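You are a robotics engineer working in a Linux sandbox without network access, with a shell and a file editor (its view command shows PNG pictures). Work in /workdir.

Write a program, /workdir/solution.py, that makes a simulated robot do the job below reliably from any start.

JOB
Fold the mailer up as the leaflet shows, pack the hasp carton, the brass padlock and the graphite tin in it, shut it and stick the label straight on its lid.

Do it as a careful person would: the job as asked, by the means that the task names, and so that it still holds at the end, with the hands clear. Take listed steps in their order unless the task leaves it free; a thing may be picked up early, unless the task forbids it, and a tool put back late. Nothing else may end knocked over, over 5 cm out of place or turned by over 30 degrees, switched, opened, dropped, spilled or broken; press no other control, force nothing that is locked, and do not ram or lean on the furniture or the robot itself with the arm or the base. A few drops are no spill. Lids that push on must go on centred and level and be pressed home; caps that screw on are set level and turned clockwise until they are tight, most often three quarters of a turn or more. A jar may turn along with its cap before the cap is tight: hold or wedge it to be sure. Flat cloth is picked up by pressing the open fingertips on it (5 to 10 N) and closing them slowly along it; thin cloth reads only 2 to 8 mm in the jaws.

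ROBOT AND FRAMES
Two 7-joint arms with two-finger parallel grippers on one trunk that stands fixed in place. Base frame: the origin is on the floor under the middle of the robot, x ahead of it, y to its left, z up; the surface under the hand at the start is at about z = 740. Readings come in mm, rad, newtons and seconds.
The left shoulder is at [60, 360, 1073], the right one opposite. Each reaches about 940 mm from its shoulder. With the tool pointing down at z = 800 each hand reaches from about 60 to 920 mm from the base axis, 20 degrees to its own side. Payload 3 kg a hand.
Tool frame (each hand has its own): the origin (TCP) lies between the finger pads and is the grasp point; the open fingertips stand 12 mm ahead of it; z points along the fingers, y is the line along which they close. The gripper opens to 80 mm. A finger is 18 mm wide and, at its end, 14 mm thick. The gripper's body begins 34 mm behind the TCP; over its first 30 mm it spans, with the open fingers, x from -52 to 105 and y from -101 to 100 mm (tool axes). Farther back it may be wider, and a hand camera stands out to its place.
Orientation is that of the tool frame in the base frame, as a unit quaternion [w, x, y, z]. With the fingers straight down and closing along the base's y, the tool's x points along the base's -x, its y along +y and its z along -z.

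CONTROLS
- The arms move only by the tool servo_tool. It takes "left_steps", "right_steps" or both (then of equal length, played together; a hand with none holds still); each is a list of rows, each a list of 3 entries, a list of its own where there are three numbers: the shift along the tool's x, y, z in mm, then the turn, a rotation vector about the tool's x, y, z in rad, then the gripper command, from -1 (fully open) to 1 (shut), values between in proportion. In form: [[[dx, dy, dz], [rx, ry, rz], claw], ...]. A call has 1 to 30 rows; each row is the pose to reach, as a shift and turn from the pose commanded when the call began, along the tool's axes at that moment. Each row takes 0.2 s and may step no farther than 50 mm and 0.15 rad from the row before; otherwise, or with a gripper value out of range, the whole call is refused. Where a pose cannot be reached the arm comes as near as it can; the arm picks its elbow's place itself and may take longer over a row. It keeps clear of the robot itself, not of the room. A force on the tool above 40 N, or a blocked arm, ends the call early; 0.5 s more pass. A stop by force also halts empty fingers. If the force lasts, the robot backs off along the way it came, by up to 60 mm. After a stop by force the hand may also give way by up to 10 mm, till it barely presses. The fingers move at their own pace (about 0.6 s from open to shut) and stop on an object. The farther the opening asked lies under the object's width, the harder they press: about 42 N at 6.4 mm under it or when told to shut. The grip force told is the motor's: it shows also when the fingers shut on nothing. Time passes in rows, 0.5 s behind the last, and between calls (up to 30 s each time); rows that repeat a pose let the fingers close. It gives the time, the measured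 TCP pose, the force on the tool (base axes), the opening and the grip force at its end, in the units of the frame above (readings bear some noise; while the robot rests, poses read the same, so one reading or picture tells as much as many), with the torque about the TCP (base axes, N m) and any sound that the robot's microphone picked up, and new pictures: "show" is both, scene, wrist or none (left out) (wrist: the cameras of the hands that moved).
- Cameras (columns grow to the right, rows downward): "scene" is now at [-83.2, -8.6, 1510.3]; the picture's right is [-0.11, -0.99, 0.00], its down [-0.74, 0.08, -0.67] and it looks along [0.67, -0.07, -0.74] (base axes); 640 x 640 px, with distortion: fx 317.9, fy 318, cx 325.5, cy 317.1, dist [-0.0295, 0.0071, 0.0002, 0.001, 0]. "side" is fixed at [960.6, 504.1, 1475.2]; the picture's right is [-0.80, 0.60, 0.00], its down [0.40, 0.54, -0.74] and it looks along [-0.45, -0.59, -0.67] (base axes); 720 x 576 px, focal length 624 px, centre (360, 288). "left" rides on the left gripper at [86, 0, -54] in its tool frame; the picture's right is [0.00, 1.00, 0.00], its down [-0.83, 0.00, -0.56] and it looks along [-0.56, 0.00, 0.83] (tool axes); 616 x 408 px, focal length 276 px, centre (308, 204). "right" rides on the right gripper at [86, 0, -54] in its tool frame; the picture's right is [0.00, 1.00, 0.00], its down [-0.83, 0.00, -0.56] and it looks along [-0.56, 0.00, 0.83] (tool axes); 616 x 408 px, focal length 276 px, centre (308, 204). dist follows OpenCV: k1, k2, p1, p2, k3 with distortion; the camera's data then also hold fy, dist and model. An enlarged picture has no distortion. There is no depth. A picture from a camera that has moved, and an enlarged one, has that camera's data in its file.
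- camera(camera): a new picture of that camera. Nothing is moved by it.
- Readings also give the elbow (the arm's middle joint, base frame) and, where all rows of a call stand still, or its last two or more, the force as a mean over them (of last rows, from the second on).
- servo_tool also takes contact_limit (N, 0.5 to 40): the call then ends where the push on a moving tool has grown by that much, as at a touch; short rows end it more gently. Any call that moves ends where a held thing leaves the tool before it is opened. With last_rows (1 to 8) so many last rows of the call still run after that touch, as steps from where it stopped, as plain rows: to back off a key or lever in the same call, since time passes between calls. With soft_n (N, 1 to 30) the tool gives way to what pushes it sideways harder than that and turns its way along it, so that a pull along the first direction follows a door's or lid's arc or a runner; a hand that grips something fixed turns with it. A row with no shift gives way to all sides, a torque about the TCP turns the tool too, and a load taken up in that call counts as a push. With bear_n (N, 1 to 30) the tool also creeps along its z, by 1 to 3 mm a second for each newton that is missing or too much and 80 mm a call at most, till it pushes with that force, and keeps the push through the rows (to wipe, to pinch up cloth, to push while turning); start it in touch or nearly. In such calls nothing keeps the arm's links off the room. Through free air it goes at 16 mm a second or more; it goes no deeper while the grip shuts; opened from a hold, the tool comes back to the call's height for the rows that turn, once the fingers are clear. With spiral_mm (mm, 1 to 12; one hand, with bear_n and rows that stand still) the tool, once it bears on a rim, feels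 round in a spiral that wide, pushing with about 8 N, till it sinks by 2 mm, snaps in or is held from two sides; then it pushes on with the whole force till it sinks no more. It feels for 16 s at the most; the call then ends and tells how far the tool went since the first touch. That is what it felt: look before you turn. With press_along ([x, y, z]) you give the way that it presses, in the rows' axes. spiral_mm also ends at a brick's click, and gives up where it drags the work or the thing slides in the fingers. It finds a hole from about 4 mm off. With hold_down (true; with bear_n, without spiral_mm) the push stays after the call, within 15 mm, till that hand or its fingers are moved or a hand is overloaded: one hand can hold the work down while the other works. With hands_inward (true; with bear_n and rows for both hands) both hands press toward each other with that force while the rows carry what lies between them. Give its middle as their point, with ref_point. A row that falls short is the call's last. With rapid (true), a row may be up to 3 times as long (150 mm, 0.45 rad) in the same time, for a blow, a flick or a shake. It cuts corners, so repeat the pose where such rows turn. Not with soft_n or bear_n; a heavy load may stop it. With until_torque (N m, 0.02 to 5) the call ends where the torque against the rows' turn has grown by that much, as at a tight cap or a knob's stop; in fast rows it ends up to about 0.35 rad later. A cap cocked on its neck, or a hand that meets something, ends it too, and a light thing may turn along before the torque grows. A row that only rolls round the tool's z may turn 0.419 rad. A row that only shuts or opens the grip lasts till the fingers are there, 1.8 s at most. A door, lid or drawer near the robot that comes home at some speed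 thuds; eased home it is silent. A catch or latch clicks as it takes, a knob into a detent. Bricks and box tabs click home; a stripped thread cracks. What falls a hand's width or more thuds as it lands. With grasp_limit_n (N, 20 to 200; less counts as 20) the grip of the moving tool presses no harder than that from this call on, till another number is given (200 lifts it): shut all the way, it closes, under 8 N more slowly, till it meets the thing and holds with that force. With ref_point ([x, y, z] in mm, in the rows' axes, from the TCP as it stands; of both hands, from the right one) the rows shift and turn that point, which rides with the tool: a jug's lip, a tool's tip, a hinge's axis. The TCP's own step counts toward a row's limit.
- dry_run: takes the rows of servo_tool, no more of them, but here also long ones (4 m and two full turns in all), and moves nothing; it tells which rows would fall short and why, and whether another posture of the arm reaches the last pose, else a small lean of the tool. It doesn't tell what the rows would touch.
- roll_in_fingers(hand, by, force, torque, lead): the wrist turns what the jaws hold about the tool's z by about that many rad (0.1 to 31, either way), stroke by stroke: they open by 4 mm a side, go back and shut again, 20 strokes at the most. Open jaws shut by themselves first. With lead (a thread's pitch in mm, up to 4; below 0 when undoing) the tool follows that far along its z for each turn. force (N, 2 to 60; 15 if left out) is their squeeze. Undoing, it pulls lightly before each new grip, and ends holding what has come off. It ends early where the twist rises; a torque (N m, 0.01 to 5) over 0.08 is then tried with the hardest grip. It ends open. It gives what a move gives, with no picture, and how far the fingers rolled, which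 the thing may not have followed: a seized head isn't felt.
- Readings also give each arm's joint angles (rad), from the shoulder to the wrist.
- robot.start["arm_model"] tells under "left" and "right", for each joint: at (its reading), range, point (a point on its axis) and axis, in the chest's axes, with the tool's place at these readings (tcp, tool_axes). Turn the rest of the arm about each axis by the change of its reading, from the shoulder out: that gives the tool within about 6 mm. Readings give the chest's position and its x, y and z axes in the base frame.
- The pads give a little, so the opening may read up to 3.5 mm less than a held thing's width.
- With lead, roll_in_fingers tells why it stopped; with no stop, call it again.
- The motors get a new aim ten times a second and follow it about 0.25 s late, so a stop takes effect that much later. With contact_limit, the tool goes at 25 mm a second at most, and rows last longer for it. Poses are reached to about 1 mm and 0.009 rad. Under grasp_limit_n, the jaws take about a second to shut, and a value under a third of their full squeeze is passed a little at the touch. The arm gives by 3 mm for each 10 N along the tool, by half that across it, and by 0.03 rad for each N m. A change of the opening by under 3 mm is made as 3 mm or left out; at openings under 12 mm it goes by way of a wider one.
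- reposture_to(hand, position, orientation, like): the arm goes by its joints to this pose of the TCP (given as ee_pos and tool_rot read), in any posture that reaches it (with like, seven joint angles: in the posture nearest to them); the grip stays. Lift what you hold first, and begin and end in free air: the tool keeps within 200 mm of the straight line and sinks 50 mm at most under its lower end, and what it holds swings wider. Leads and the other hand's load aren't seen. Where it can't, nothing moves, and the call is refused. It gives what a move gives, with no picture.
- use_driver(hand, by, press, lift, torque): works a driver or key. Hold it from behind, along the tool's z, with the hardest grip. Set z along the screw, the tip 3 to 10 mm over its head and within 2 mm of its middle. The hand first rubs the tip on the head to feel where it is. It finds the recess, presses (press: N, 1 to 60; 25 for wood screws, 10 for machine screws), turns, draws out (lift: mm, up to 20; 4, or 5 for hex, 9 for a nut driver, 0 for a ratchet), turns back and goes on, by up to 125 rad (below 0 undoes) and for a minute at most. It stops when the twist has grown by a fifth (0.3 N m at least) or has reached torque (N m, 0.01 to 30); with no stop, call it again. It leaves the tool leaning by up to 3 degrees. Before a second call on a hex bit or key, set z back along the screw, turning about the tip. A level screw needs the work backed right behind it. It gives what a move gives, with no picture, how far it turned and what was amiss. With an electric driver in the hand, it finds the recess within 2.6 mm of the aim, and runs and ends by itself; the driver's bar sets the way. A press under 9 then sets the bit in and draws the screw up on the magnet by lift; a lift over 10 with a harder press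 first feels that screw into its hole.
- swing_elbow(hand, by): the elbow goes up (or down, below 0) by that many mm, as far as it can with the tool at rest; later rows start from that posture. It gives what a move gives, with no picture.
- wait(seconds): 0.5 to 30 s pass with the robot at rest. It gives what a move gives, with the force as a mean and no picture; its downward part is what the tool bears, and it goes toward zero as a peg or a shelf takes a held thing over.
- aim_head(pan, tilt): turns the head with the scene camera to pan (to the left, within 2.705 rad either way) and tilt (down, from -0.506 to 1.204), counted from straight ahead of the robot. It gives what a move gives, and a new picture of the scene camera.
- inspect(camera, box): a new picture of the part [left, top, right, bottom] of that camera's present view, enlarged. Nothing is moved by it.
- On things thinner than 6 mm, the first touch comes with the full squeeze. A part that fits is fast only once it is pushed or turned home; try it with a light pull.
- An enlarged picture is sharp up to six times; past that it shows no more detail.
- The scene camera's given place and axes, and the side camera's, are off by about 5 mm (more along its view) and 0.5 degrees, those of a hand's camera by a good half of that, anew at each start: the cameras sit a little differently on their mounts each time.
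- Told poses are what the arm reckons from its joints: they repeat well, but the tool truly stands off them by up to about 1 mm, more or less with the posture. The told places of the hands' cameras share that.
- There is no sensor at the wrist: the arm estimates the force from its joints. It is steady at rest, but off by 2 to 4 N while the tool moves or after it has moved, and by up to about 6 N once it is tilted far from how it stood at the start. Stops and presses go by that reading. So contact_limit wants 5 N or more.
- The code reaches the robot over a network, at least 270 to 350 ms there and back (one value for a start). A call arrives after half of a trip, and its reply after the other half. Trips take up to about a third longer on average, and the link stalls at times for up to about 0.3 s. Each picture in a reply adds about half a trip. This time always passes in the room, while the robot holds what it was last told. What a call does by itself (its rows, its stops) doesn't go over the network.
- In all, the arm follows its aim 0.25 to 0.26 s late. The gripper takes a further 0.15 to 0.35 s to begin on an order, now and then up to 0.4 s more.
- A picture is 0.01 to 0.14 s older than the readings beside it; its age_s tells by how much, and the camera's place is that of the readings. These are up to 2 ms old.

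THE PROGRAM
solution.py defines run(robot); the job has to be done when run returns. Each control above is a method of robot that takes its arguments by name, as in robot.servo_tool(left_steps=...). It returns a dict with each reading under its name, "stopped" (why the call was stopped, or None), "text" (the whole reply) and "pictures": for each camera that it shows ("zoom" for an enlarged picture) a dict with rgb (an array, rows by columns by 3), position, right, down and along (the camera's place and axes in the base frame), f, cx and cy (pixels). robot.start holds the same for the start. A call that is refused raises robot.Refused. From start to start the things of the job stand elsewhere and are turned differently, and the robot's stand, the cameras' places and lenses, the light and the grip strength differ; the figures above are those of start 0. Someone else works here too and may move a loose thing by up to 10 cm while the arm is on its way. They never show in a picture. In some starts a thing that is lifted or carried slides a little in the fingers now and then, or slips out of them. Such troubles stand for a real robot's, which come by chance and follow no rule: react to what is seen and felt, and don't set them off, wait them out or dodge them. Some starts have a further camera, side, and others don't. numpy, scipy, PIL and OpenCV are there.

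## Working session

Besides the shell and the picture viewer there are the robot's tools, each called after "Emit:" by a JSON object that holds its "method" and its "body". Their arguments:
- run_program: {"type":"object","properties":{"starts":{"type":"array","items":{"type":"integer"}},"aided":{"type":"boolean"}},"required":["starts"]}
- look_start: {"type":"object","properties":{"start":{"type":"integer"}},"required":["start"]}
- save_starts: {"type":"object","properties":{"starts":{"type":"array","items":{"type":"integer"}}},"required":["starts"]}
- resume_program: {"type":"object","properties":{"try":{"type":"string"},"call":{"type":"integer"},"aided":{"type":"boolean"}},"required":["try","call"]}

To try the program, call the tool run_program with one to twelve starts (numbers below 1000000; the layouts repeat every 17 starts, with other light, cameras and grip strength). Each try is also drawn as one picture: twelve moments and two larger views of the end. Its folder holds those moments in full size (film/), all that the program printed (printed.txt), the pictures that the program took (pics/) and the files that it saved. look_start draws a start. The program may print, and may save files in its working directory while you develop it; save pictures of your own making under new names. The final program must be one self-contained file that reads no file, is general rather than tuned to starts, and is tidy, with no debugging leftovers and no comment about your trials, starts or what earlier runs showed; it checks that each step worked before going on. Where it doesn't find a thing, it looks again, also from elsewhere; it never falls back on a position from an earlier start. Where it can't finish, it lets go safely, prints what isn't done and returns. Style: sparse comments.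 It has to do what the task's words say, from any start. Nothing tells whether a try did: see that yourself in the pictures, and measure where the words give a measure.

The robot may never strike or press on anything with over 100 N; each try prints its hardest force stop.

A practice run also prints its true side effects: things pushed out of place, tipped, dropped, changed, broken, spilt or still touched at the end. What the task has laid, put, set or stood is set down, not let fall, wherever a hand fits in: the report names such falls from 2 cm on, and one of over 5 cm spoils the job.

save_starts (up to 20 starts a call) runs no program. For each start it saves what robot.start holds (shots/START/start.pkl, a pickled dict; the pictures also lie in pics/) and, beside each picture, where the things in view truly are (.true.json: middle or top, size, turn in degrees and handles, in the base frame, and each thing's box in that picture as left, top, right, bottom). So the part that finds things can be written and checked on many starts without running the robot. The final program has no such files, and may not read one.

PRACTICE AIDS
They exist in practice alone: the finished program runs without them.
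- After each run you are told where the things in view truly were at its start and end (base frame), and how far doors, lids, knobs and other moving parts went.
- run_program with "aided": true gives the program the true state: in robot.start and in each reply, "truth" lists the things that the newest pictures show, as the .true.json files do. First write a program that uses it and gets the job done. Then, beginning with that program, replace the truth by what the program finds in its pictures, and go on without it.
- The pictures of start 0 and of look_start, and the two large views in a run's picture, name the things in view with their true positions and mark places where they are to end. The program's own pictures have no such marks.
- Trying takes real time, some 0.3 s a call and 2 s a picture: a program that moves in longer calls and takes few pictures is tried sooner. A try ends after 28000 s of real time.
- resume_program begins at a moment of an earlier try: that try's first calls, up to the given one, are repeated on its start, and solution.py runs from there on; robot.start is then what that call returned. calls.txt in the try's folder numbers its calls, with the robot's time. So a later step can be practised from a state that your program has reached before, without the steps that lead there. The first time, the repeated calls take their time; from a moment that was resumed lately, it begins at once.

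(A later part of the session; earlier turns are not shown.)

```bash
cd /workdir && sed -n 1,300p src/c_job.py
```

```text
# ---------------------------------------------------------------- the job

# Folding the back wall by the lid: roll, back wall, lid's slope, slack along u, front wall.
BACK_FOLD = np.array([(36, 0, 0, 0, 80), (34, 10, 16, -1, 80), (30, 22, 30, -2, 80), (24, 42, 48, -3, 80),
                      (15, 62, 60, -3, 78), (6, 80, 70, -4, 74), (1, 98, 78, -5, 70), (0, 115, 86, -5, 65),
                      (0, 128, 92, -5, 61), (0, 138, 96, -5, 58), (0, 145, 98, -5, 57)], float)
# Creasing a side wall: roll, its angle, radius of the finger, lean of the hand.
SIDE_FOLD = [(26, -9, 116, 60), (24, 10, 112, 58), (21, 30, 108, 54), (18, 50, 102, 48), (14, 65, 100, 42),
             (8, 80, 100, 38), (0, 94, 100, 35)]
SIDE_RISE = [(38, 135, 12), (42, 110, 13), (54, 102, 18), (66, 100, 25), (80, 100, 32), (92, 100, 35)]
Good = namedtuple('Good', 'title width force u v z roll')
GOODS = {'carton': Good('hasp carton', 36, 20, 2, -47, 18.5, -14),
         'padlock': Good('brass padlock', 40, 40, 6, 45, 18.5, 14),
         'tin': Good('graphite tin', 44, 40, 6, -3, 25, 0)}
Hold = namedtuple('Hold', 'side v lean wall roll frame')


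class Job:
    def __init__(self, robot):
        self.arms = Arms(robot)
        self.eyes = Eyes(self.arms)
        self.box = self.place = Frame.flat((500, -80), 0)
        self.shape = dict.fromkeys(FOLDS, 0.0)
        self.holder = self.edge = self.room = self.label = self.load = None

    # ------------------------------------------------------------ looking

    def views(self, frame):
        points = np.concatenate(corners_of(frame, self.shape))
        return [view for view in (self.eyes.see(camera, points) for camera in self.eyes.mounts) if view]

    def look(self, folded={}):
        """Finds the mailer on the table anew; folded holds the angles expected of folds that were just made."""
        self.shape.update(folded)
        loose = {k: 12 if k in folded else 2 for k in FOLDS}
        for elsewhere in (False, True):
            views = self.views(self.box)
            fit = fit_mailer(views, self.box, self.shape, ON_TABLE, loose)
            if not sound(fit):
                wide = self.eyes.see('scene', self.box.point([(-330, -330, 0), (330, 330, 0), (-330, 330, 0)]))
                found = search_mailer(wide, self.shape, self.box.origin, 150, self.box.yaw + np.arange(-48, 49, 4))
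                fit = max(fit, fit_mailer(self.views(found), found, self.shape, ON_TABLE, loose),
                          key=lambda f: f.length)
            if sound(fit):
                self.box, self.shape = fit.frame, fit.shape
                return self.box
            if not elsewhere:
                self.clear_hands()
        raise Trouble('the mailer is not to be seen as expected')

    def look_in_hand(self):
        """Where the tipped mailer hangs in the holding hand."""
        s, roll = self.holder.side, self.holder.roll
        self.check_pinch(s, 'front wall')
        wanted, low = self.box.rolled(roll), -np.sign(roll)
        bent = max(self.shape['outer', low], abs(roll) * 0.63)
        fit = fit_mailer(self.views(wanted), wanted, {**self.shape, ('outer', low): bent}, IN_HAND,
                         dict.fromkeys(FOLDS, 5))
        if not sound(fit) or fit.frame.distance(wanted) > 12:
            raise Trouble('the mailer slipped in the fingers')
        return fit.frame

    def survey(self):
        """Finds the flat mailer and the table's edge, and measures the cameras' places on it."""
        self.eyes.aim_head(self.box.origin)
        self.clear_hands()
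        area = [(x, y, TABLE) for x in (260, 860) for y in (-620, 460)]
        scene = self.eyes.see('scene', area)
        found = search_mailer(scene, self.shape, self.box.origin, 270, range(-60, 61, 4))
        self.box = fit_mailer([scene], found, self.shape, ON_TABLE, {}).frame
        self.clear_hands()
        views, points = self.views(self.box), np.concatenate(corners_of(self.box, self.shape))
        for camera, v, z in ((130, 170, 210), (180, 130, 260)):
            self.arms.move({s: [Frame.flat(self.box.origin, 0).pose([10, v * s, z], tool(camera * s), 80)]
                            for s in SIDES})
            views += [self.eyes.see(NAME[s], points) for s in SIDES]
        self.clear_hands()
        views.append(self.eyes.see('scene', points))
        fit = fit_mailer(views, self.box, self.shape, ON_TABLE, {}, (3, 3, 4, 0.4, 0.4, 0.4))
        if fit.share < 0.85 or fit.length < 4000:
            raise Trouble('the flat mailer was not seen well')
        self.box = fit.frame
        self.eyes.mounts.update(fit.mounts)
        scene = self.eyes.see('scene', area)
        self.edge = find_edge(scene, self.box.origin[1])
        if self.edge is None:
            raise Trouble("the table's edge was not seen")
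        self.room = Room(scene, self.box, self.edge)

    # ------------------------------------------------------------ coming and going

    def parking(self, s, R, gap):
        x, y, _ = self.box.origin
        return Pose(np.array([np.clip(x, 440, 520), y + 320 * s, TABLE + 450]) + 150 * R[:, 2], R, gap)

    def ready(self, s, way):
        """Turns a hand, high beside the mailer, to suit a way."""
        now = self.arms.aim[s]
        parked = self.parking(s, now.R, way[0].gap)
        if norm(parked.p - now.p) > 15:
            self.arms.move({s: [parked]}, step=45)
        if len(way) > 1 or norm(rotvec(now.R.T @ way[0].R)) > 0.1:
            self.arms.swing(s, [self.parking(s, way[0].R, way[0].gap)] + way)

    def park(self, s):
        self.ready(s, [self.parking(s, tool(90 * s), self.arms.aim[s].gap)])

    def withdraw(self, s):
        """Opens a little, backs out along the fingers and parks."""
        pose = self.arms.aim[s]
        if pose.p[2] < TABLE + 280:
            if pose.gap < 20:
                self.arms.set_gap(s, min(80, self.arms.width(s) + 20))
            back = self.arms.aim[s].shifted(-65 * pose.R[:, 2])
            self.arms.move({s: [back, back.shifted(40 * Z)]}, step=25)
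        self.park(s)

    def clear_hands(self):
        for s in SIDES:
            if not self.holder or s != self.holder.side:
                self.withdraw(s)
        self.let_go()

    def approach(self, ways):
        """Brings hands to the first poses of their ways, and looks again from there."""
        for s, way in ways.items():
            self.ready(s, way(self.box))
        for _ in range(3):
            before = self.box
            self.arms.move({s: way(before)[:1] for s, way in ways.items()})
            if self.look().distance(before) < 8:
                return self.box
        raise Trouble('the mailer does not stay in its place')

    def check_pinch(self, s, part, low=1.5, high=5):
        if not low < self.arms.width(s) < high:
            raise Trouble(f'the {NAME[s]} hand does not hold the {part}')

    # ------------------------------------------------------------ holding the mailer by its front wall

    def holding(self, roll, wall=None):
        s, v, lean, usual, _, frame = self.holder
        return on_front(frame.rolled(roll), s, v, 0, wall or usual, lean=lean)

    def hold(self, s, v=72, lean=0, wall=90):
        """Pinches the front wall and slides the mailer to the working place."""
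        if self.holder and self.holder[:2] == (s, s * v):
            return
        self.let_go()
        rest = self.shape['front']

        def grip(F, gap, up=0, part=0):
            return on_front(F, s, s * v, gap, rest + part * (wall - rest), up, lean)

        F = self.approach({s: lambda F: [grip(F, 50, 55), grip(F, 50), grip(self.place.rolled(-26 * s), 0, 0, 1)]})
        self.arms.move({s: [grip(F, 50, 30), grip(F, 50)]}, step=15)
        self.arms.set_gap(s, 0, grasp_limit_n=200)
        self.check_pinch(s, 'front wall')
        self.holder = Hold(s, s * v, lean, wall, 0, self.place)
        self.arms.move({s: [grip(F.towards(self.place, k), 0, 0, k) for k in np.arange(1, 5) / 4]}, step=12)
        self.box, self.shape['front'] = self.place, wall
        if self.look().distance(self.place) > 9 or not self.holder:
            raise Trouble('the mailer is not held squarely')

    def tip(self, roll):
        """Rolls the held mailer so that one side comes off the table."""
        s, start = self.holder.side, self.holder.roll
        self.holder = self.holder._replace(roll=roll)
        if roll != start:
            self.arms.move({s: [self.holding(r) for r in np.linspace(start, roll, 7)[1:]]})
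        return self.look_in_hand()

    def let_go(self):
        """Lays the held mailer flat, lets its front wall spring back and parks the hand."""
        if not self.holder:
            return
        s, roll = self.holder.side, self.holder.roll
        way = [self.holding(r) for r in np.linspace(roll, 0, 7)[1:]] * bool(roll)
        if ('inner', RIGHT) not in self.locked():
            way.append(self.holding(0, 80))
            self.shape['front'] = 80
        self.holder = None
        if way:
            self.arms.move({s: way}, contact_limit=12)
        self.withdraw(s)

    def locked(self):
        return [k for k in FOLDS if k[0] == 'inner' and self.shape[k] > 78]

    # ------------------------------------------------------------ folding

    def push_to_edge(self):
        """Squares the flat mailer to the table's edge, with its front wall standing out over it."""
        for _ in range(4):
            F = self.box
            if abs(F.origin[0] - self.edge - 78) < 9 and abs(F.yaw) < 4:
                return
            goal = self.room.place(F, [self.edge + 78], F.origin[1], 30)
            ends = {s: np.sign(F.local(F.point(100 * s * Y) * 2 - goal.point(100 * s * Y))[0] + 3) for s in SIDES}
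            F = self.approach({s: lambda F, s=s: [behind_side(F, s, 78 * ends[s], z) for z in (110, 0)]
                               for s in SIDES})
            self.arms.move({s: [behind_side(F, s, 78 * ends[s], z) for z in (40, 12)] for s in SIDES})
            self.arms.move({s: [behind_side(F, s, 78 * ends[s], 0.3)] * 2 for s in SIDES}, step=4)
            self.arms.move({s: [behind_side(F.towards(goal, k), s, 66.8 * ends[s], 0.3) for k in np.arange(9) / 8]
                            for s in SIDES}, step=12)
            self.arms.move({s: [behind_side(goal, s, 70 * ends[s], z) for z in (1, 110)] for s in SIDES})
            self.box = goal
            self.look()
        raise Trouble("the mailer does not come square to the table's edge")

    def fold_front(self):
        self.push_to_edge()
        self.clear_hands()
        move = self.arms.move

        def under(F):
            return [under_front(F, u, z) for u, z in ((-115, 110), (-132, 30), (-128, -14), (-108, -14))]

        F = self.approach({RIGHT: lambda F: [on_bottom(F, 110), on_bottom(F, 0)],
                           LEFT: lambda F: under(F) + [against_front(F, 90), against_front(F, 143)]})
        if abs(F.origin[0] - self.edge - 78) > 14 or abs(F.yaw) > 6:
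            raise Trouble("the mailer has left the table's edge")
        move({RIGHT: [on_bottom(F, 7)]})
        move({RIGHT: [on_bottom(F, -1)]}, step=3)
        move({LEFT: under(F)[1:]})
        move({LEFT: [under_front(F, u, z) for u, z in ((-105, -9), (-103, -3), (-100, 5), (-96, 14), (-92, 24))]
              + [against_front(F, a) for a in (*range(45, 136, 10), 143)]}, step=8)
        self.arms.wait(6)
        move({LEFT: [against_front(F, a) for a in (125, 110, 95, 80, 65, 55)]
              + [under_front(F, -100, 80), under_front(F, -80, 140, 60)]})
        self.park(LEFT)
        move({RIGHT: [on_bottom(F, 15), on_bottom(F, 150)]})
        self.park(RIGHT)
        self.look({'front': 80})
        if self.shape['front'] < 60:
            raise Trouble('the front wall does not stand')
        self.place = self.room.place(self.box, np.arange(self.edge + 78, 560, 10), -70, 160)

    def fold_back(self):
        """The left hand takes the lid by its wing and drives the back wall over with it."""
        self.hold(RIGHT, -60, -10, 80)
        F, back = self.box, max(0, self.shape['back'])
        first = [np.interp(back, BACK_FOLD[:, 1], column) for column in BACK_FOLD.T]
        first[2] = back + self.shape['lid']
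        keys = [first] + [k for k in BACK_FOLD if k[1] > back + 5]

        def both(keys):
            return {LEFT: [on_wing(F.rolled(k[0]), k[1], k[2], 0, du=k[3]) for k in keys],
                    RIGHT: [self.holding(k[0], k[4]) for k in keys]}

        self.ready(LEFT, [on_wing(F.rolled(first[0]), *first[1:3], 80, 90)] + both(keys[::3])[LEFT])
        G = self.tip(first[0])
        self.arms.move({LEFT: [on_wing(G, *first[1:3], 80, out) for out in (90, 0)]})
        self.arms.set_gap(LEFT, 0)
        self.check_pinch(LEFT, 'lid wing')
        self.holder = self.holder._replace(roll=0)
        self.arms.move(both(between(keys, 3)), step=49)
        self.arms.wait(6)
        self.arms.move(both(between([keys[-1], (0, 78, 60, 0, 80)], 10)), step=49)
        self.arms.set_gap(LEFT, 60)
        self.clear_hands()
        self.look({'back': 74, 'lid': -19})
        if self.shape['back'] < 62:
            raise Trouble('the back wall does not stand')

    def fold_ears(self, s):
        self.hold(-s)
        sweep, retreat = range(0, 151, 15), (135, 120, 105, 90)

        def behind(G):
            return ([at_back_ear(G, s, 0, 26, up, radius) for up, radius in ((70, 130), (10, 75), (0, 42))]
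                    + [at_back_ear(G, s, a) for a in sweep])

        G = self.box.rolled(26 * s)
        self.ready(s, behind(G)[::3] + [at_front_ear(G, s, 0), at_front_ear(G, s, 150)])
        G = self.tip(26 * s)
        self.arms.move({s: behind(G)})
        self.arms.wait(4)
        self.arms.move({s: [at_back_ear(G, s, a) for a in retreat]
                        + [at_back_ear(G, s, 80, 16), at_back_ear(G, s, 80, 20, 35), at_front_ear(G, s, 0, 22, 50)]})
        self.shape['back ear', s] = 85
        G = self.still_in_hand(G)
        self.arms.move({s: [at_front_ear(G, s, 0, 22)] + [at_front_ear(G, s, a) for a in sweep]})
        self.arms.wait(4)
        self.arms.move({s: [at_front_ear(G, s, a) for a in retreat]
                        + [at_front_ear(G, s, 80, 16), at_front_ear(G, s, 80, 20, 70)]})
        self.shape['front ear', s] = 85
        self.park(s)
        self.still_in_hand(G)

    def still_in_hand(self, before):
        now = self.look_in_hand()
        if now.distance(before) > 8:
            raise Trouble('the mailer slipped in the fingers')
        return now

    def crease_side(self, s):
        """Bends a side wall up, so that a finger can get under it afterwards."""
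```

```bash
cd /workdir && sed -n 300,600p src/c_job.py; cat src/d_run.py
```

```text
        """Bends a side wall up, so that a finger can get under it afterwards."""
        self.hold(-s)
        F, keys = self.box, between(SIDE_FOLD, 3)

        def under(G):
            return [under_side(G, s, *k) for k in ((40, 190, 40), (15, 170, 55), (-12, 150, 60), (-9, 116, 60))]

        self.ready(s, under(F.rolled(26 * s))[::3] + [under_side(F, s, *SIDE_RISE[-1])])
        self.arms.move({s: under(self.tip(26 * s))})
        self.holder = self.holder._replace(roll=0)
        self.arms.move({s: [under_side(F.rolled(k[0] * s), s, *k[1:]) for k in keys],
                        -s: [self.holding(k[0] * s) for k in keys]}, step=49)
        self.arms.wait(2)
        self.arms.move({s: [under_side(F, s, *k) for k in SIDE_RISE[::-1]]})
        self.withdraw(s)
        self.look({('outer', s): 46})
        if self.shape['outer', s] < 36:
            raise Trouble(f'the {NAME[s]} wall is not creased')

    def clamp_ears(self):
        """The left hand presses the left ears down, which draws the front and back walls upright."""
        self.let_go()
        F = self.approach({LEFT: lambda F: [over_ears(F, 110, 80, 0, 40), over_ears(F, 53, 50)]})
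        self.arms.move({LEFT: [over_ears(F, 80, 80, 0, 20), over_ears(F, 68, 80)]})
        keys = ((59, 80, 3), (57.5, 72, 2), (56, 63, 1), (54.5, 54, 0), (53, 50, 0))
        self.arms.move({LEFT: [over_ears(F, *k) for k in keys for _ in range(3)]}, step=4)
        self.shape.update(front=88, back=87)

    def lock_side(self, s):
        """Rolls a side wall over the ears and squeezes its tabs into their slots."""
        if s == RIGHT:
            self.clamp_ears()
        else:
            self.hold(RIGHT)
        move = self.arms.move

        def rise(F):
            if self.shape['top', s] > 25:
                return [astride_side(F, s, *k) for k in ((175, 100, 80, 35), (150, 62, 80, 35), (135, 45, 80, 35))]
            return ([under_side(F, s, 50, 190, 12)] + [under_side(F, s, *k) for k in SIDE_RISE]
                    + [under_side(F, s, 105, 97, 35, 35)])

        F = self.approach({s: lambda F: rise(F)[::3] + [astride_side(F, s, 98, 26, 18, -12)]})
        move({s: rise(F)}, step=15)
        self.shape.update({('outer', s): 70, ('top', s): 45, ('inner', s): 50})
        roof = between([(105, 49.5, 50, 35), (96, 47, 50, 35), (95.5, 42, 50, 20), (95.5, 34, 42, 8)], 4)
        move({s: [astride_side(F, s, *k) for k in [(105, 49.5, 50, 35)] + roof]}, step=6)
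        for k in ((95.5, 27, 32, 0), (97, 26, 24, -10), (98, 26, 18, -12), (98, 27, 14, -10), (95.5, 22, 11, 0)):
            move({s: [astride_side(F, s, *k)] * 3}, step=5, swivel=3.5)
        move({s: [astride_side(F, s, 95.5, 8, 11, 0)]}, step=3, contact_limit=14)
        move({s: [astride_side(F, s, 95, 24, 11, 0)] + [astride_side(F, s, 95, 24, 0, 0)] * 3}, step=5)
        self.check_pinch(s, 'locked side wall', 7, 12.5)
        self.shape.update({k: 90 for k in ('front', 'back', ('front ear', s), ('back ear', s), ('outer', s),
                                           ('top', s), ('inner', s))})
        if s == RIGHT:
            move({LEFT: [over_ears(F, 80, 50), over_ears(F, 100, 50, 0, 50)]})
        move({s: [astride_side(F, s, 100, z, 24, 0) for z in (26, 26, 26, 110)]})
        self.park(s)
        if s == RIGHT:
            self.park(LEFT)
        self.look()

    def lift(self):
        """How far the lid stands above shut."""
        return 180 - self.shape['back'] - self.shape['lid']

    def crease_flap(self):
        self.hold(RIGHT)
        start, peak, rest = (self.lift(), self.shape['flap']), (150, 100), (122, 52)
        F = self.approach({LEFT: lambda F: [on_flap(F, LEFT, *start, 50, 80), on_flap(F, LEFT, *start, 0),
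                                            on_flap(F, LEFT, *peak, 0)]})
        start = self.lift(), self.shape['flap']
        self.arms.move({LEFT: [on_flap(F, LEFT, *start, 50, back) for back in (20, 0)]})
        self.arms.set_gap(LEFT, 0)
        self.check_pinch(LEFT, 'tuck flap')
        self.arms.move({LEFT: [on_flap(F, LEFT, *k, 0) for k in between([start, peak], 12)]})
        self.arms.wait(1)
        self.arms.move({LEFT: [on_flap(F, LEFT, *k, 0) for k in between([peak, rest], 6)]})
        self.arms.set_gap(LEFT, 40)
        self.clear_hands()
        self.look({'lid': -27, 'flap': 50})
        if self.shape['flap'] < 35:
            raise Trouble('the tuck flap is not creased')

    # ------------------------------------------------------------ packing

    def find_near(self, camera, name, near, half, floors=(9,)):
        """One of the goods in a new picture, and the height that it is taken to lie at."""
        square = near.point([(x, y, 10) for x in (-half, half) for y in (-half, half)])
        view = self.eyes.see(camera, square)
        return view and find_good(view, name, near, floors[0], half)

    def search_good(self, name):
        for v, u in ((330, 50), (200, -60), (420, 200), (100, 0)):
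            near = Frame.flat(self.place.point([u, v, 0]), 0)
            found = self.find_near('scene', name, near, 200)
            if not found:
                self.arms.move({LEFT: [near.pose([0, 0, 300], tool(135), 60)]})
                found = self.find_near('left', name, near, 200)
            if found:
                return found
        raise Trouble(f'the {GOODS[name].title} was not found')

    def pack(self, name):
        good, move = GOODS[name], self.arms.move
        self.let_go()

        def grip(spot, z, gap=good.width + 20):
            camera = (spot.yaw - 45) % 180 + 45
            return Frame.flat(spot.origin, 0).pose(z * Z, tool(camera), gap, (0, 0, 6))

        def put(up, gap=0):
            u = good.u - 14 * (name == 'padlock' and cosd(spot.yaw - (spot.yaw - 45) % 180 - 45) < 0)
            return self.box.pose([u, good.v, good.z + up], turn(good.roll * X) @ tool(180), gap, (0, 0, 6))

        spot = self.search_good(name)
        self.ready(LEFT, [grip(spot, 110), grip(spot, 17), put(0)])
        for _ in range(3):
            move({LEFT: [grip(spot, 110)]})
            before, spot = spot, self.find_near('left', name, Frame.flat(spot.origin, 0), 110)
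            if not spot:
                raise Trouble(f'the {good.title} is no longer where it was seen')
            if norm(spot.origin - before.origin) < 15:
                break
        self.look()
        move({LEFT: [grip(spot, 110), grip(spot, 40)]})
        if not move({LEFT: [grip(spot, 17)]}, step=8, contact_limit=8):
            raise Trouble(f'the fingers met something beside the {good.title}')
        self.arms.set_gap(LEFT, 0, grasp_limit_n=good.force)
        self.check_pinch(LEFT, good.title, good.width - 4, good.width + 3)
        via = self.box.pose([-10, 200, 100], tool(170), 0)
        if not move({LEFT: [grip(spot, 40, 0), grip(spot, 95, 0), via, put(75)]}, step=25, carrying=True):
            raise Trouble(f'the {good.title} slipped from the fingers')
        self.check_pinch(LEFT, good.title, good.width - 4, good.width + 3)
        move({LEFT: [put(22)]}, step=18, carrying=True)
        move({LEFT: [put(0)]}, step=6, carrying=True, contact_limit=8)
        self.arms.set_gap(LEFT, good.width + 5)
        move({LEFT: [put(up, good.width + 5) for up in (30, 130)]})
        inside = self.find_near('left', name, self.box, 110, (3,))
        self.park(LEFT)
        if not inside or np.any(np.abs(self.box.local(inside.origin)[:2]) > (45, 72)):
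            raise Trouble(f'the {good.title} is not in the mailer')

    # ------------------------------------------------------------ shutting

    def fold_wing(self, s):
        """One hand steadies the lid by its flap while the other sweeps a wing in."""
        def sweep(F, angles, off=0):
            return [behind_wing(F, s, self.lift(), a, off) for a in angles]

        def steady(F, gap, back=0):
            return on_flap(F, -s, self.lift(), self.shape['flap'], gap, back)

        F = self.approach({s: lambda F: [sweep(F, [0], 25)[0].shifted(F.axes @ [0, 70 * s, 40])] + sweep(F, (0, 150)),
                           -s: lambda F: [steady(F, 50, 80), steady(F, 0)]})
        self.arms.move({-s: [steady(F, 50, 20), steady(F, 50)], s: sweep(F, [0], 12)})
        self.arms.set_gap(-s, 0, grasp_limit_n=200)
        self.check_pinch(-s, 'tuck flap')
        self.arms.move({s: sweep(F, (*range(0, 121, 15), 130, 140, 152))})
        self.arms.wait(3)
        clear = sweep(F, [90], 12)[0]
        self.arms.move({s: sweep(F, (135, 120, 105, 90)) + [clear, clear.shifted(F.axes @ [0, 80 * s, 60])]})
        self.arms.set_gap(-s, 40)
        self.arms.move({-s: [steady(F, 40, 70)]})
        for side in SIDES:
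            self.park(side)
        self.look({('wing', s): 88})
        if self.shape['wing', s] < 72:
            raise Trouble(f'the {NAME[s]} wing is not folded')

    def shut(self):
        """The left hand bends the flap in behind the front wall while the right one backs the mailer."""
        move = self.arms.move

        def push(F, lifts, off=0):
            return [over_corner(F, lift, self.shape['flap'] + 5, 8, off) for lift in lifts]

        def backing(F):
            return [behind_box(F, *k) for k in ((40, 190, -290), (40, 80, -160), (20, 10, -60), (10,), (3,), ())]

        F = self.approach({LEFT: lambda F: [push(F, [self.lift()], 12)[0].shifted(40 * Z), over_corner(F, 34, 108)],
                           RIGHT: backing})
        move({LEFT: push(F, [self.lift()], 12)})
        move({LEFT: push(F, np.linspace(self.lift(), 55, 8)) + [over_corner(F, 45, 58)]}, step=12)
        move({LEFT: [over_corner(F, 41, 68)]}, step=5)
        move({RIGHT: backing(F)[1:]})
        for k in ((38, 80), (36, 95), (34, 111), (28, 111), (21, 107)):
            move({LEFT: [over_corner(F, *k)]}, step=5)
        self.arms.set_gap(LEFT, 64)
        move({LEFT: [self.arms.aim[LEFT].shifted(F.axes @ [-10, 0, 50])]})
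        move({RIGHT: backing(F)[3::-1]})
        move({LEFT: [F.pose([-38, 0, z], tool(180), 60) for z in (130, 100)]})
        move({LEFT: [F.pose([-38, 0, z], tool(180), 60) for z in (64, 61, 59)]}, step=4, contact_limit=20)
        self.arms.wait(5)
        move({LEFT: [F.pose([-38, 0, z], tool(180), 60) for z in (75, 150)]})
        for s in SIDES:
            self.park(s)
        self.look({'lid': 90, 'flap': 90})
        if self.lift() > 5:
            raise Trouble('the lid does not stay shut')

    # ------------------------------------------------------------ labelling

    def label_near(self, camera, near, half):
        view = self.eyes.see(camera, near.point([(x, y, LABEL_HEIGHT) for x in (-half, half) for y in (-half, half)]))
        return view and find_label(view, near, half)

    def search_label(self):
        for u, v in ((60, -340), (160, -240), (0, -450)):
            near = Frame.flat(self.place.point([u, v, 0]), 0)
            found = self.label_near('scene', near, 260)
            if not found:
                self.arms.move({RIGHT: [near.pose([0, 0, 330], tool(-135), 32)]})
                found = self.label_near('right', near, 260)
            if found:
                return found
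        raise Trouble('the label was not found')

    def take_label(self):
        """Pinches the label's near right corner and peels it off the feeder."""
        move, G = self.arms.move, self.search_label()
        self.ready(RIGHT, [G.pose([0, 0, 200], tool(180), 32), at_label(G, -22, 80, 32),
                           at_label(self.box, -42, 73, 0)])
        for _ in range(3):
            move({RIGHT: [G.pose([0, 0, 200], tool(180), 32)]})
            before, G = G, self.label_near('right', G, 110)
            if not G:
                raise Trouble('the label is no longer where it was seen')
            if norm(G.origin - before.origin) < 15:
                break
        move({RIGHT: [at_label(G, -45, 150, 32), at_label(G, -45, 80, 32)]})
        move({RIGHT: [at_label(G, -22, 80, 32)]}, step=12)
        move({RIGHT: [at_label(G, -22, z, gap) for z, gap in ((80, 22), (81, 14), (82, 7), (82, 0)) for _ in (0, 1)]},
             grasp_limit_n=30)
        peel = ((-22, 86), (-21, 92), (-19, 100), (-16, 108), (-13, 116), (-13, 130))
        if not move({RIGHT: [at_label(G, *k, 0) for k in peel]}, step=3, contact_limit=8):
            raise Trouble('the label does not come off the feeder')
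        move({RIGHT: [at_label(G, -22, 160, 0)]})
        self.label = G

    def stick_label(self):
        move = self.arms.move
        self.look()
        L = self.box.moved(-20 * Y)
        self.ready(LEFT, [on_label(L, 0, 150, 120), on_label(L, 0, 60)])
        move({RIGHT: [at_label(L, -26, 160, 0), at_label(L, -13, 110, 0)]}, step=25)
        move({RIGHT: [at_label(L, y, z, 0) for y, z in ((-13, 98), (-18, 88), (-21, 80), (-22, 73))]}, step=3)
        for x in (14, -14, 0):
            move({LEFT: [on_label(L, x, 80), on_label(L, x, 66)]})
            move({LEFT: [on_label(L, x, 52)]}, step=3, contact_limit=6)
            if x:
                move({LEFT: [on_label(L, x, 72)]})
        move({RIGHT: [at_label(L, -19, 77, 10)] * 3})
        move({RIGHT: [at_label(L, -42, 77, 10), at_label(L, -55, 80, 10)]}, step=3)
        move({RIGHT: [at_label(L, -200, 190, 10)]})
        move({LEFT: [on_label(L, 0, 90), L.pose([0, 0, 110], tool(180), 0)]})
        for gap in (0, 26, 49):
            for x in (0, 16, -16):
                move({LEFT: [L.pose([x, 0, z], tool(180), gap) for z in (72, 72, 66, 62, 59, 56.5, 56.5, 56.5, 72)]})
        self.clear_hands()
        self.look()


def sound(fit):
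    return fit.share > 0.7 and fit.length > 250


def steps_of(job):
    return [('find the flat mailer', job.survey),
            ('fold the front wall', job.fold_front),
            ('fold the back wall', job.fold_back),
            ('fold the left ears', lambda: job.fold_ears(LEFT)),
            ('fold the right ears', lambda: job.fold_ears(RIGHT)),
            ('crease the right wall', lambda: job.crease_side(RIGHT)),
            ('lock the right wall', lambda: job.lock_side(RIGHT)),
            ('crease the left wall', lambda: job.crease_side(LEFT)),
            ('lock the left wall', lambda: job.lock_side(LEFT)),
            ('crease the tuck flap', job.crease_flap),
            *((f'pack the {good.title}', lambda name=name: job.pack(name)) for name, good in GOODS.items()),
            ('fold the left wing', lambda: job.fold_wing(LEFT)),
            ('fold the right wing', lambda: job.fold_wing(RIGHT)),
            ('shut the lid', job.shut),
            ('take the label', job.take_label),
            ('stick the label', job.stick_label)]


def attempt(job, step):
    """Tries a step up to three times; after a failure the hands let go and the mailer is looked for again."""
    for left in (2, 1, 0):
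        try:
            step()
            return True
        except Trouble as trouble:
            print(trouble)
        try:
            job.clear_hands()
            if left and job.room:
                job.look()
        except Trouble as trouble:
            print(trouble)
    return False


def run(robot):
    job = Job(robot)
    steps = steps_of(job)
    for i, (_, step) in enumerate(steps):
        if not attempt(job, step):
            print('Not done:', '; '.join(title for title, _ in steps[i:]))
            return
    print('The mailer is folded, packed, shut and labelled.')
```

```bash
cd /workdir && cat dev.py; cat sm lv mont build
```

```text
"""dev driver: runs final.py with logging; the truth is only compared (or, with RESCUE, put in where vision is off)"""
import sys,pickle,time,inspect,os,traceback,glob; sys.path.insert(0,'/workdir')
import numpy as np, final as fi
from final import *
np.set_printoptions(precision=1,suppress=True,linewidth=250)
class D: n=0; T={}; fresh={}; job=None; RESCUE=False; rec=[]; stage=''; stop=None; extra=None
TN={'front':'front wall','back':'back wall','lid':'lid','flap':'tuck flap'}
for s in SIDES:
    for a,b in(('front ear','front ear'),('back ear','back ear'),('wing','lid wing'),('outer','outer wall'),('top','wall top'),('inner','inner wall')): TN[a,s]=f'{NAME[s]} {b}'
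SH={k:''.join(w[0] for w in v.split()).upper() for k,v in TN.items()}
def site(n=2): return '<'.join(f'{f.function}:{f.lineno}' for f in [f for f in inspect.stack(0) if f.filename.endswith('final.py') and f.function not in('<lambda>','<listcomp>','<dictcomp>','move','call','set_gap','attempt')][:n])
_call=Arms.call
def call(self,name,**kw):
    D.n+=1
    try: r=_call(self,name,**kw)
    except Trouble: D.n-=1; raise
    for t in r.get('truth') or []: D.T[t['name']]=t; D.fresh[t['name']]=D.n
    if name in('servo_tool','reposture_to','wait'):
        ex=[v[:110] for k,v in r.items() if 'out of reach' in k]+[l[:60] for l in r['text'].split('\n') if l.startswith('heard')]+([r['stopped'][:90]] if r['stopped'] else [])
        F=[np.linalg.norm(r[h+'_ft_force']) for h in('left','right')]
        print(f"  {'!' if ex or max(F)>12 else '.'}[{D.n}] t{r['t']:.0f} {name[:4]} {site()} F {F[0]:.0f} {F[1]:.0f} w {r['left_gripper_width']} {r['right_gripper_width']}",*ex,('| '+tstate()) if D.T and not site().startswith(('ready','swing')) else '')
    return r
Arms.call=call
def tframe():
    m=D.T['mailer']; return Frame.flat(m['centre'],m['yaw']+90)
def tshape(age=3): return {k:D.T['mailer '+v]['now'] for k,v in TN.items() if D.fresh.get('mailer '+v,-99)>D.n-age}
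def tstate():
    m=D.T.get('mailer',{}); return f"{m.get('centre')} {m.get('yaw',0)+90:.0f} {m.get('tilt')} "+' '.join(f'{SH[k]}={a:.0f}' for k,a in tshape(1).items() if abs(a)>2)
_vi=View.__init__
def vi(self,camera,picture,eyes): _vi(self,camera,picture,eyes); self.n=D.n
View.__init__=vi
_fit=fi.fit_mailer
def fit(views,frame,shape,play,loose,*a):
    t=time.process_time(); f=_fit(views,frame,shape,play,loose,*a); t=time.process_time()-t; o=''
    D.rec.append(dict(views=[(v.camera,v.n,v.mount.copy()) for v in views],table=dict(D.job.eyes.table),frame=(frame.origin,frame.axes),shape=dict(shape),play=play,loose=loose,a=a,site=site(3),truth=D.T.get('mailer'),tshape=tshape(),stage=D.stage))
    pickle.dump(D.rec,open('fits.pkl','wb'))
    if 'mailer' in D.T:
        m=D.T['mailer']; G=tframe(); e=(f.frame.point([0,0,1.5])-m['centre'])@G.axes; ts=tshape(); tilt=np.degrees(np.arccos(min(1,f.frame.axes[2,2])))
        o=f"err {e} {f.frame.yaw-G.yaw:.1f}"+(f" tilt {tilt:.0f}/{m['tilt']}" if tilt>.1 or m['tilt'] else '')+' '+' '.join(f'{SH[k]}={f.shape[k]:.0f}/{a:.0f}' for k,a in ts.items() if abs(f.shape[k]-a)>5)
        bad=np.abs(e).max()>3.5 or abs(f.frame.yaw-G.yaw)>2
        if bad and len(views)>1: o+=' BAD'
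        if D.RESCUE and len(views)>1 and not a and m['tilt']<3 and play==ON_TABLE and (bad or not sound(f)):
            print(f"  fit[{D.n}] {site(3)} len {f.length:.0f} share {f.share:.2f}",o,'RESCUED'); return Fit(G,{**f.shape,**ts},f.mounts,999,.99)
    print(f"  fit[{D.n}] {site(3)} len {f.length:.0f} share {f.share:.2f} moved {f.frame.distance(frame):.0f} {t:.1f}s",o)
    if a: print('  mounts',{k:np.round(v,2).tolist() for k,v in f.mounts.items()})
    return f
fi.fit_mailer=fit
_fg=fi.find_good
def fg(view,name,*a):
    r=_fg(view,name,*a); t=D.T.get(GOODS[name].title); o=''
    if t and r: G=Frame.flat(t['centre'],t['yaw']+90*(name=='padlock')).moved(-14*X*(name=='padlock')); o=f'err {G.local(r.origin)[:2]} {(r.yaw-G.yaw+180)%360-180:.0f}'
    print(f'  good[{D.n}]',name,view.camera,r and r.origin[:2],o,'true',t and (t['centre'],t['tilt'])); return r
fi.find_good=fg
_fl=fi.find_label
def fl(view,*a):
    r=_fl(view,*a); t=D.T.get('label'); o=''
    if t and r: G=Frame.flat(t['centre'],t['yaw']+90); o=f'err {G.local(r.origin)[:2]} {r.yaw-G.yaw:.1f}'
    print(f'  label[{D.n}]',view.camera,r and r.origin[:2],o); return r
fi.find_label=fl
def save(job,i):
    S=dict(job={k:v for k,v in vars(job).items() if k not in('arms','eyes')},eyes={k:v for k,v in vars(job.eyes).items() if k not in('arms','latest')},aim=job.arms.aim,n=D.n,i=i,
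        latest={c:{**p,'rgb':np.zeros(p['rgb'].shape[:2]+(0,))} for c,p in job.eyes.latest.items()})
    pickle.dump(S,open(f'state{i}.pkl','wb'))
def runner(rescue=False,resume=None,stop=99,keep=None):
    def run(robot):
        real=sys.stdout; sys.stdout=open('log.txt','w',buffering=1); D.RESCUE=rescue; i0=0; t0=time.time()
        if resume:
            S=pickle.load(open(glob.glob(f'/workdir/runs/{resume[0]}/state{resume[1]}.pkl')[0],'rb')); B=pickle.load(open('/workdir/shots/0/start.pkl','rb'))
            for k in('arm_model','chest position'): robot.start.setdefault(k,B[k])
            robot.start['pictures']=B['pictures']
        job=D.job=Job(robot)
        if resume: vars(job).update(S['job']); vars(job.eyes).update(S['eyes'],latest=S['latest']); job.arms.aim=S['aim']; D.n=S['n']; i0=S['i']
        try:
            for i,(title,step) in list(enumerate(fi.steps_of(job)))[i0:stop]:
                D.stage=title; save(job,i); print(f'== {i} {title} call {D.n} t{job.arms.readings["t"]:.0f} real {time.time()-t0:.0f}')
                if not fi.attempt(job,step): print('== FAILED',title); break
            else: print(f'== DONE t{job.arms.readings["t"]:.0f} real {time.time()-t0:.0f}'); save(job,stop)
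        except Exception: print('== CRASH'); traceback.print_exc(file=sys.stdout)
        if 'label' in D.T and 'mailer' in D.T:
            G=tframe(); print('== end',tstate(),*[f"{k[:5]} {G.local(D.T[k]['centre'])} {(D.T[k]['yaw']+90-G.yaw+90)%180-90:.0f}" for k in('label','hasp carton','brass padlock','graphite tin') if k in D.T])
        sys.stdout=real
    return run
#!/bin/bash
# sm RUN : troubles and end of each try of a run
for d in $(ls -d runs/$1* | sort -V); do echo "## $d: $(grep '^==' $d/log.txt | grep -v '^== end' | tail -1)"; grep -v '^  \|^== [0-9D]' $d/log.txt | cut -c1-${2:-200}; grep 'BAD\|RESCUED' $d/log.txt | cut -c1-${2:-200} | head -${3:-3}; done
#!/bin/bash
# lv RUNDIRPREFIX from to : log lines between two call numbers
awk -v a=$2 -v b=$3 '{ if (match($0,/\[[0-9]+\]/)) n=substr($0,RSTART+1,RLENGTH-2)+0; if (n>=a && n<=b) print }' runs/$1/log.txt | grep -v 'ready:\| repo ' | sed -E 's/\.0\b//g; s/  +/ /g; s/ serv / /; s/\[ /[/g; s/look:[0-9]+<//' | cut -c1-${4:-210}
#!/usr/bin/env python3
import sys,glob,cv2,numpy as np,re
# mont cols width pattern... (patterns relative to newest run unless they contain /)
d=sorted(glob.glob('runs/*'))[-1]
cols=int(sys.argv[1]); W=int(sys.argv[2]); fs=[]
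key=lambda f:[int(t) if t.isdigit() else t for t in re.split(r'(\d+)',f)]
for p in sys.argv[3:]: fs+=sorted(glob.glob(p if p.startswith(('runs','tmp','shots')) else d+'/'+p),key=key)
ims=[]
for f in fs:
    im=cv2.imread(f); im=cv2.resize(im,(W,int(im.shape[0]*W/im.shape[1])),interpolation=cv2.INTER_AREA)
    cv2.putText(im,(f.split('/')[1][4:]+' ' if f.startswith('runs') and not f.startswith(d) else '')+f.split('/')[-1][:-4],(4,16),0,0.5,(0,0,255),1); ims.append(im)
rows=[]
for i in range(0,len(ims),cols):
    r=ims[i:i+cols]; H=max(x.shape[0] for x in r)
    r=[np.pad(x,((0,H-x.shape[0]),(0,0),(0,0))) for x in r]+[np.zeros((H,W,3),'u1')]*(cols-len(r))
    rows.append(np.hstack(r))
cv2.imwrite('tmp/a.png',np.vstack(rows))
#!/bin/bash
cat src/*.py > final.py; python3 -m pyflakes final.py 2>/dev/null; awk 'length>120{print FILENAME": "FNR" too long"}' final.py
```

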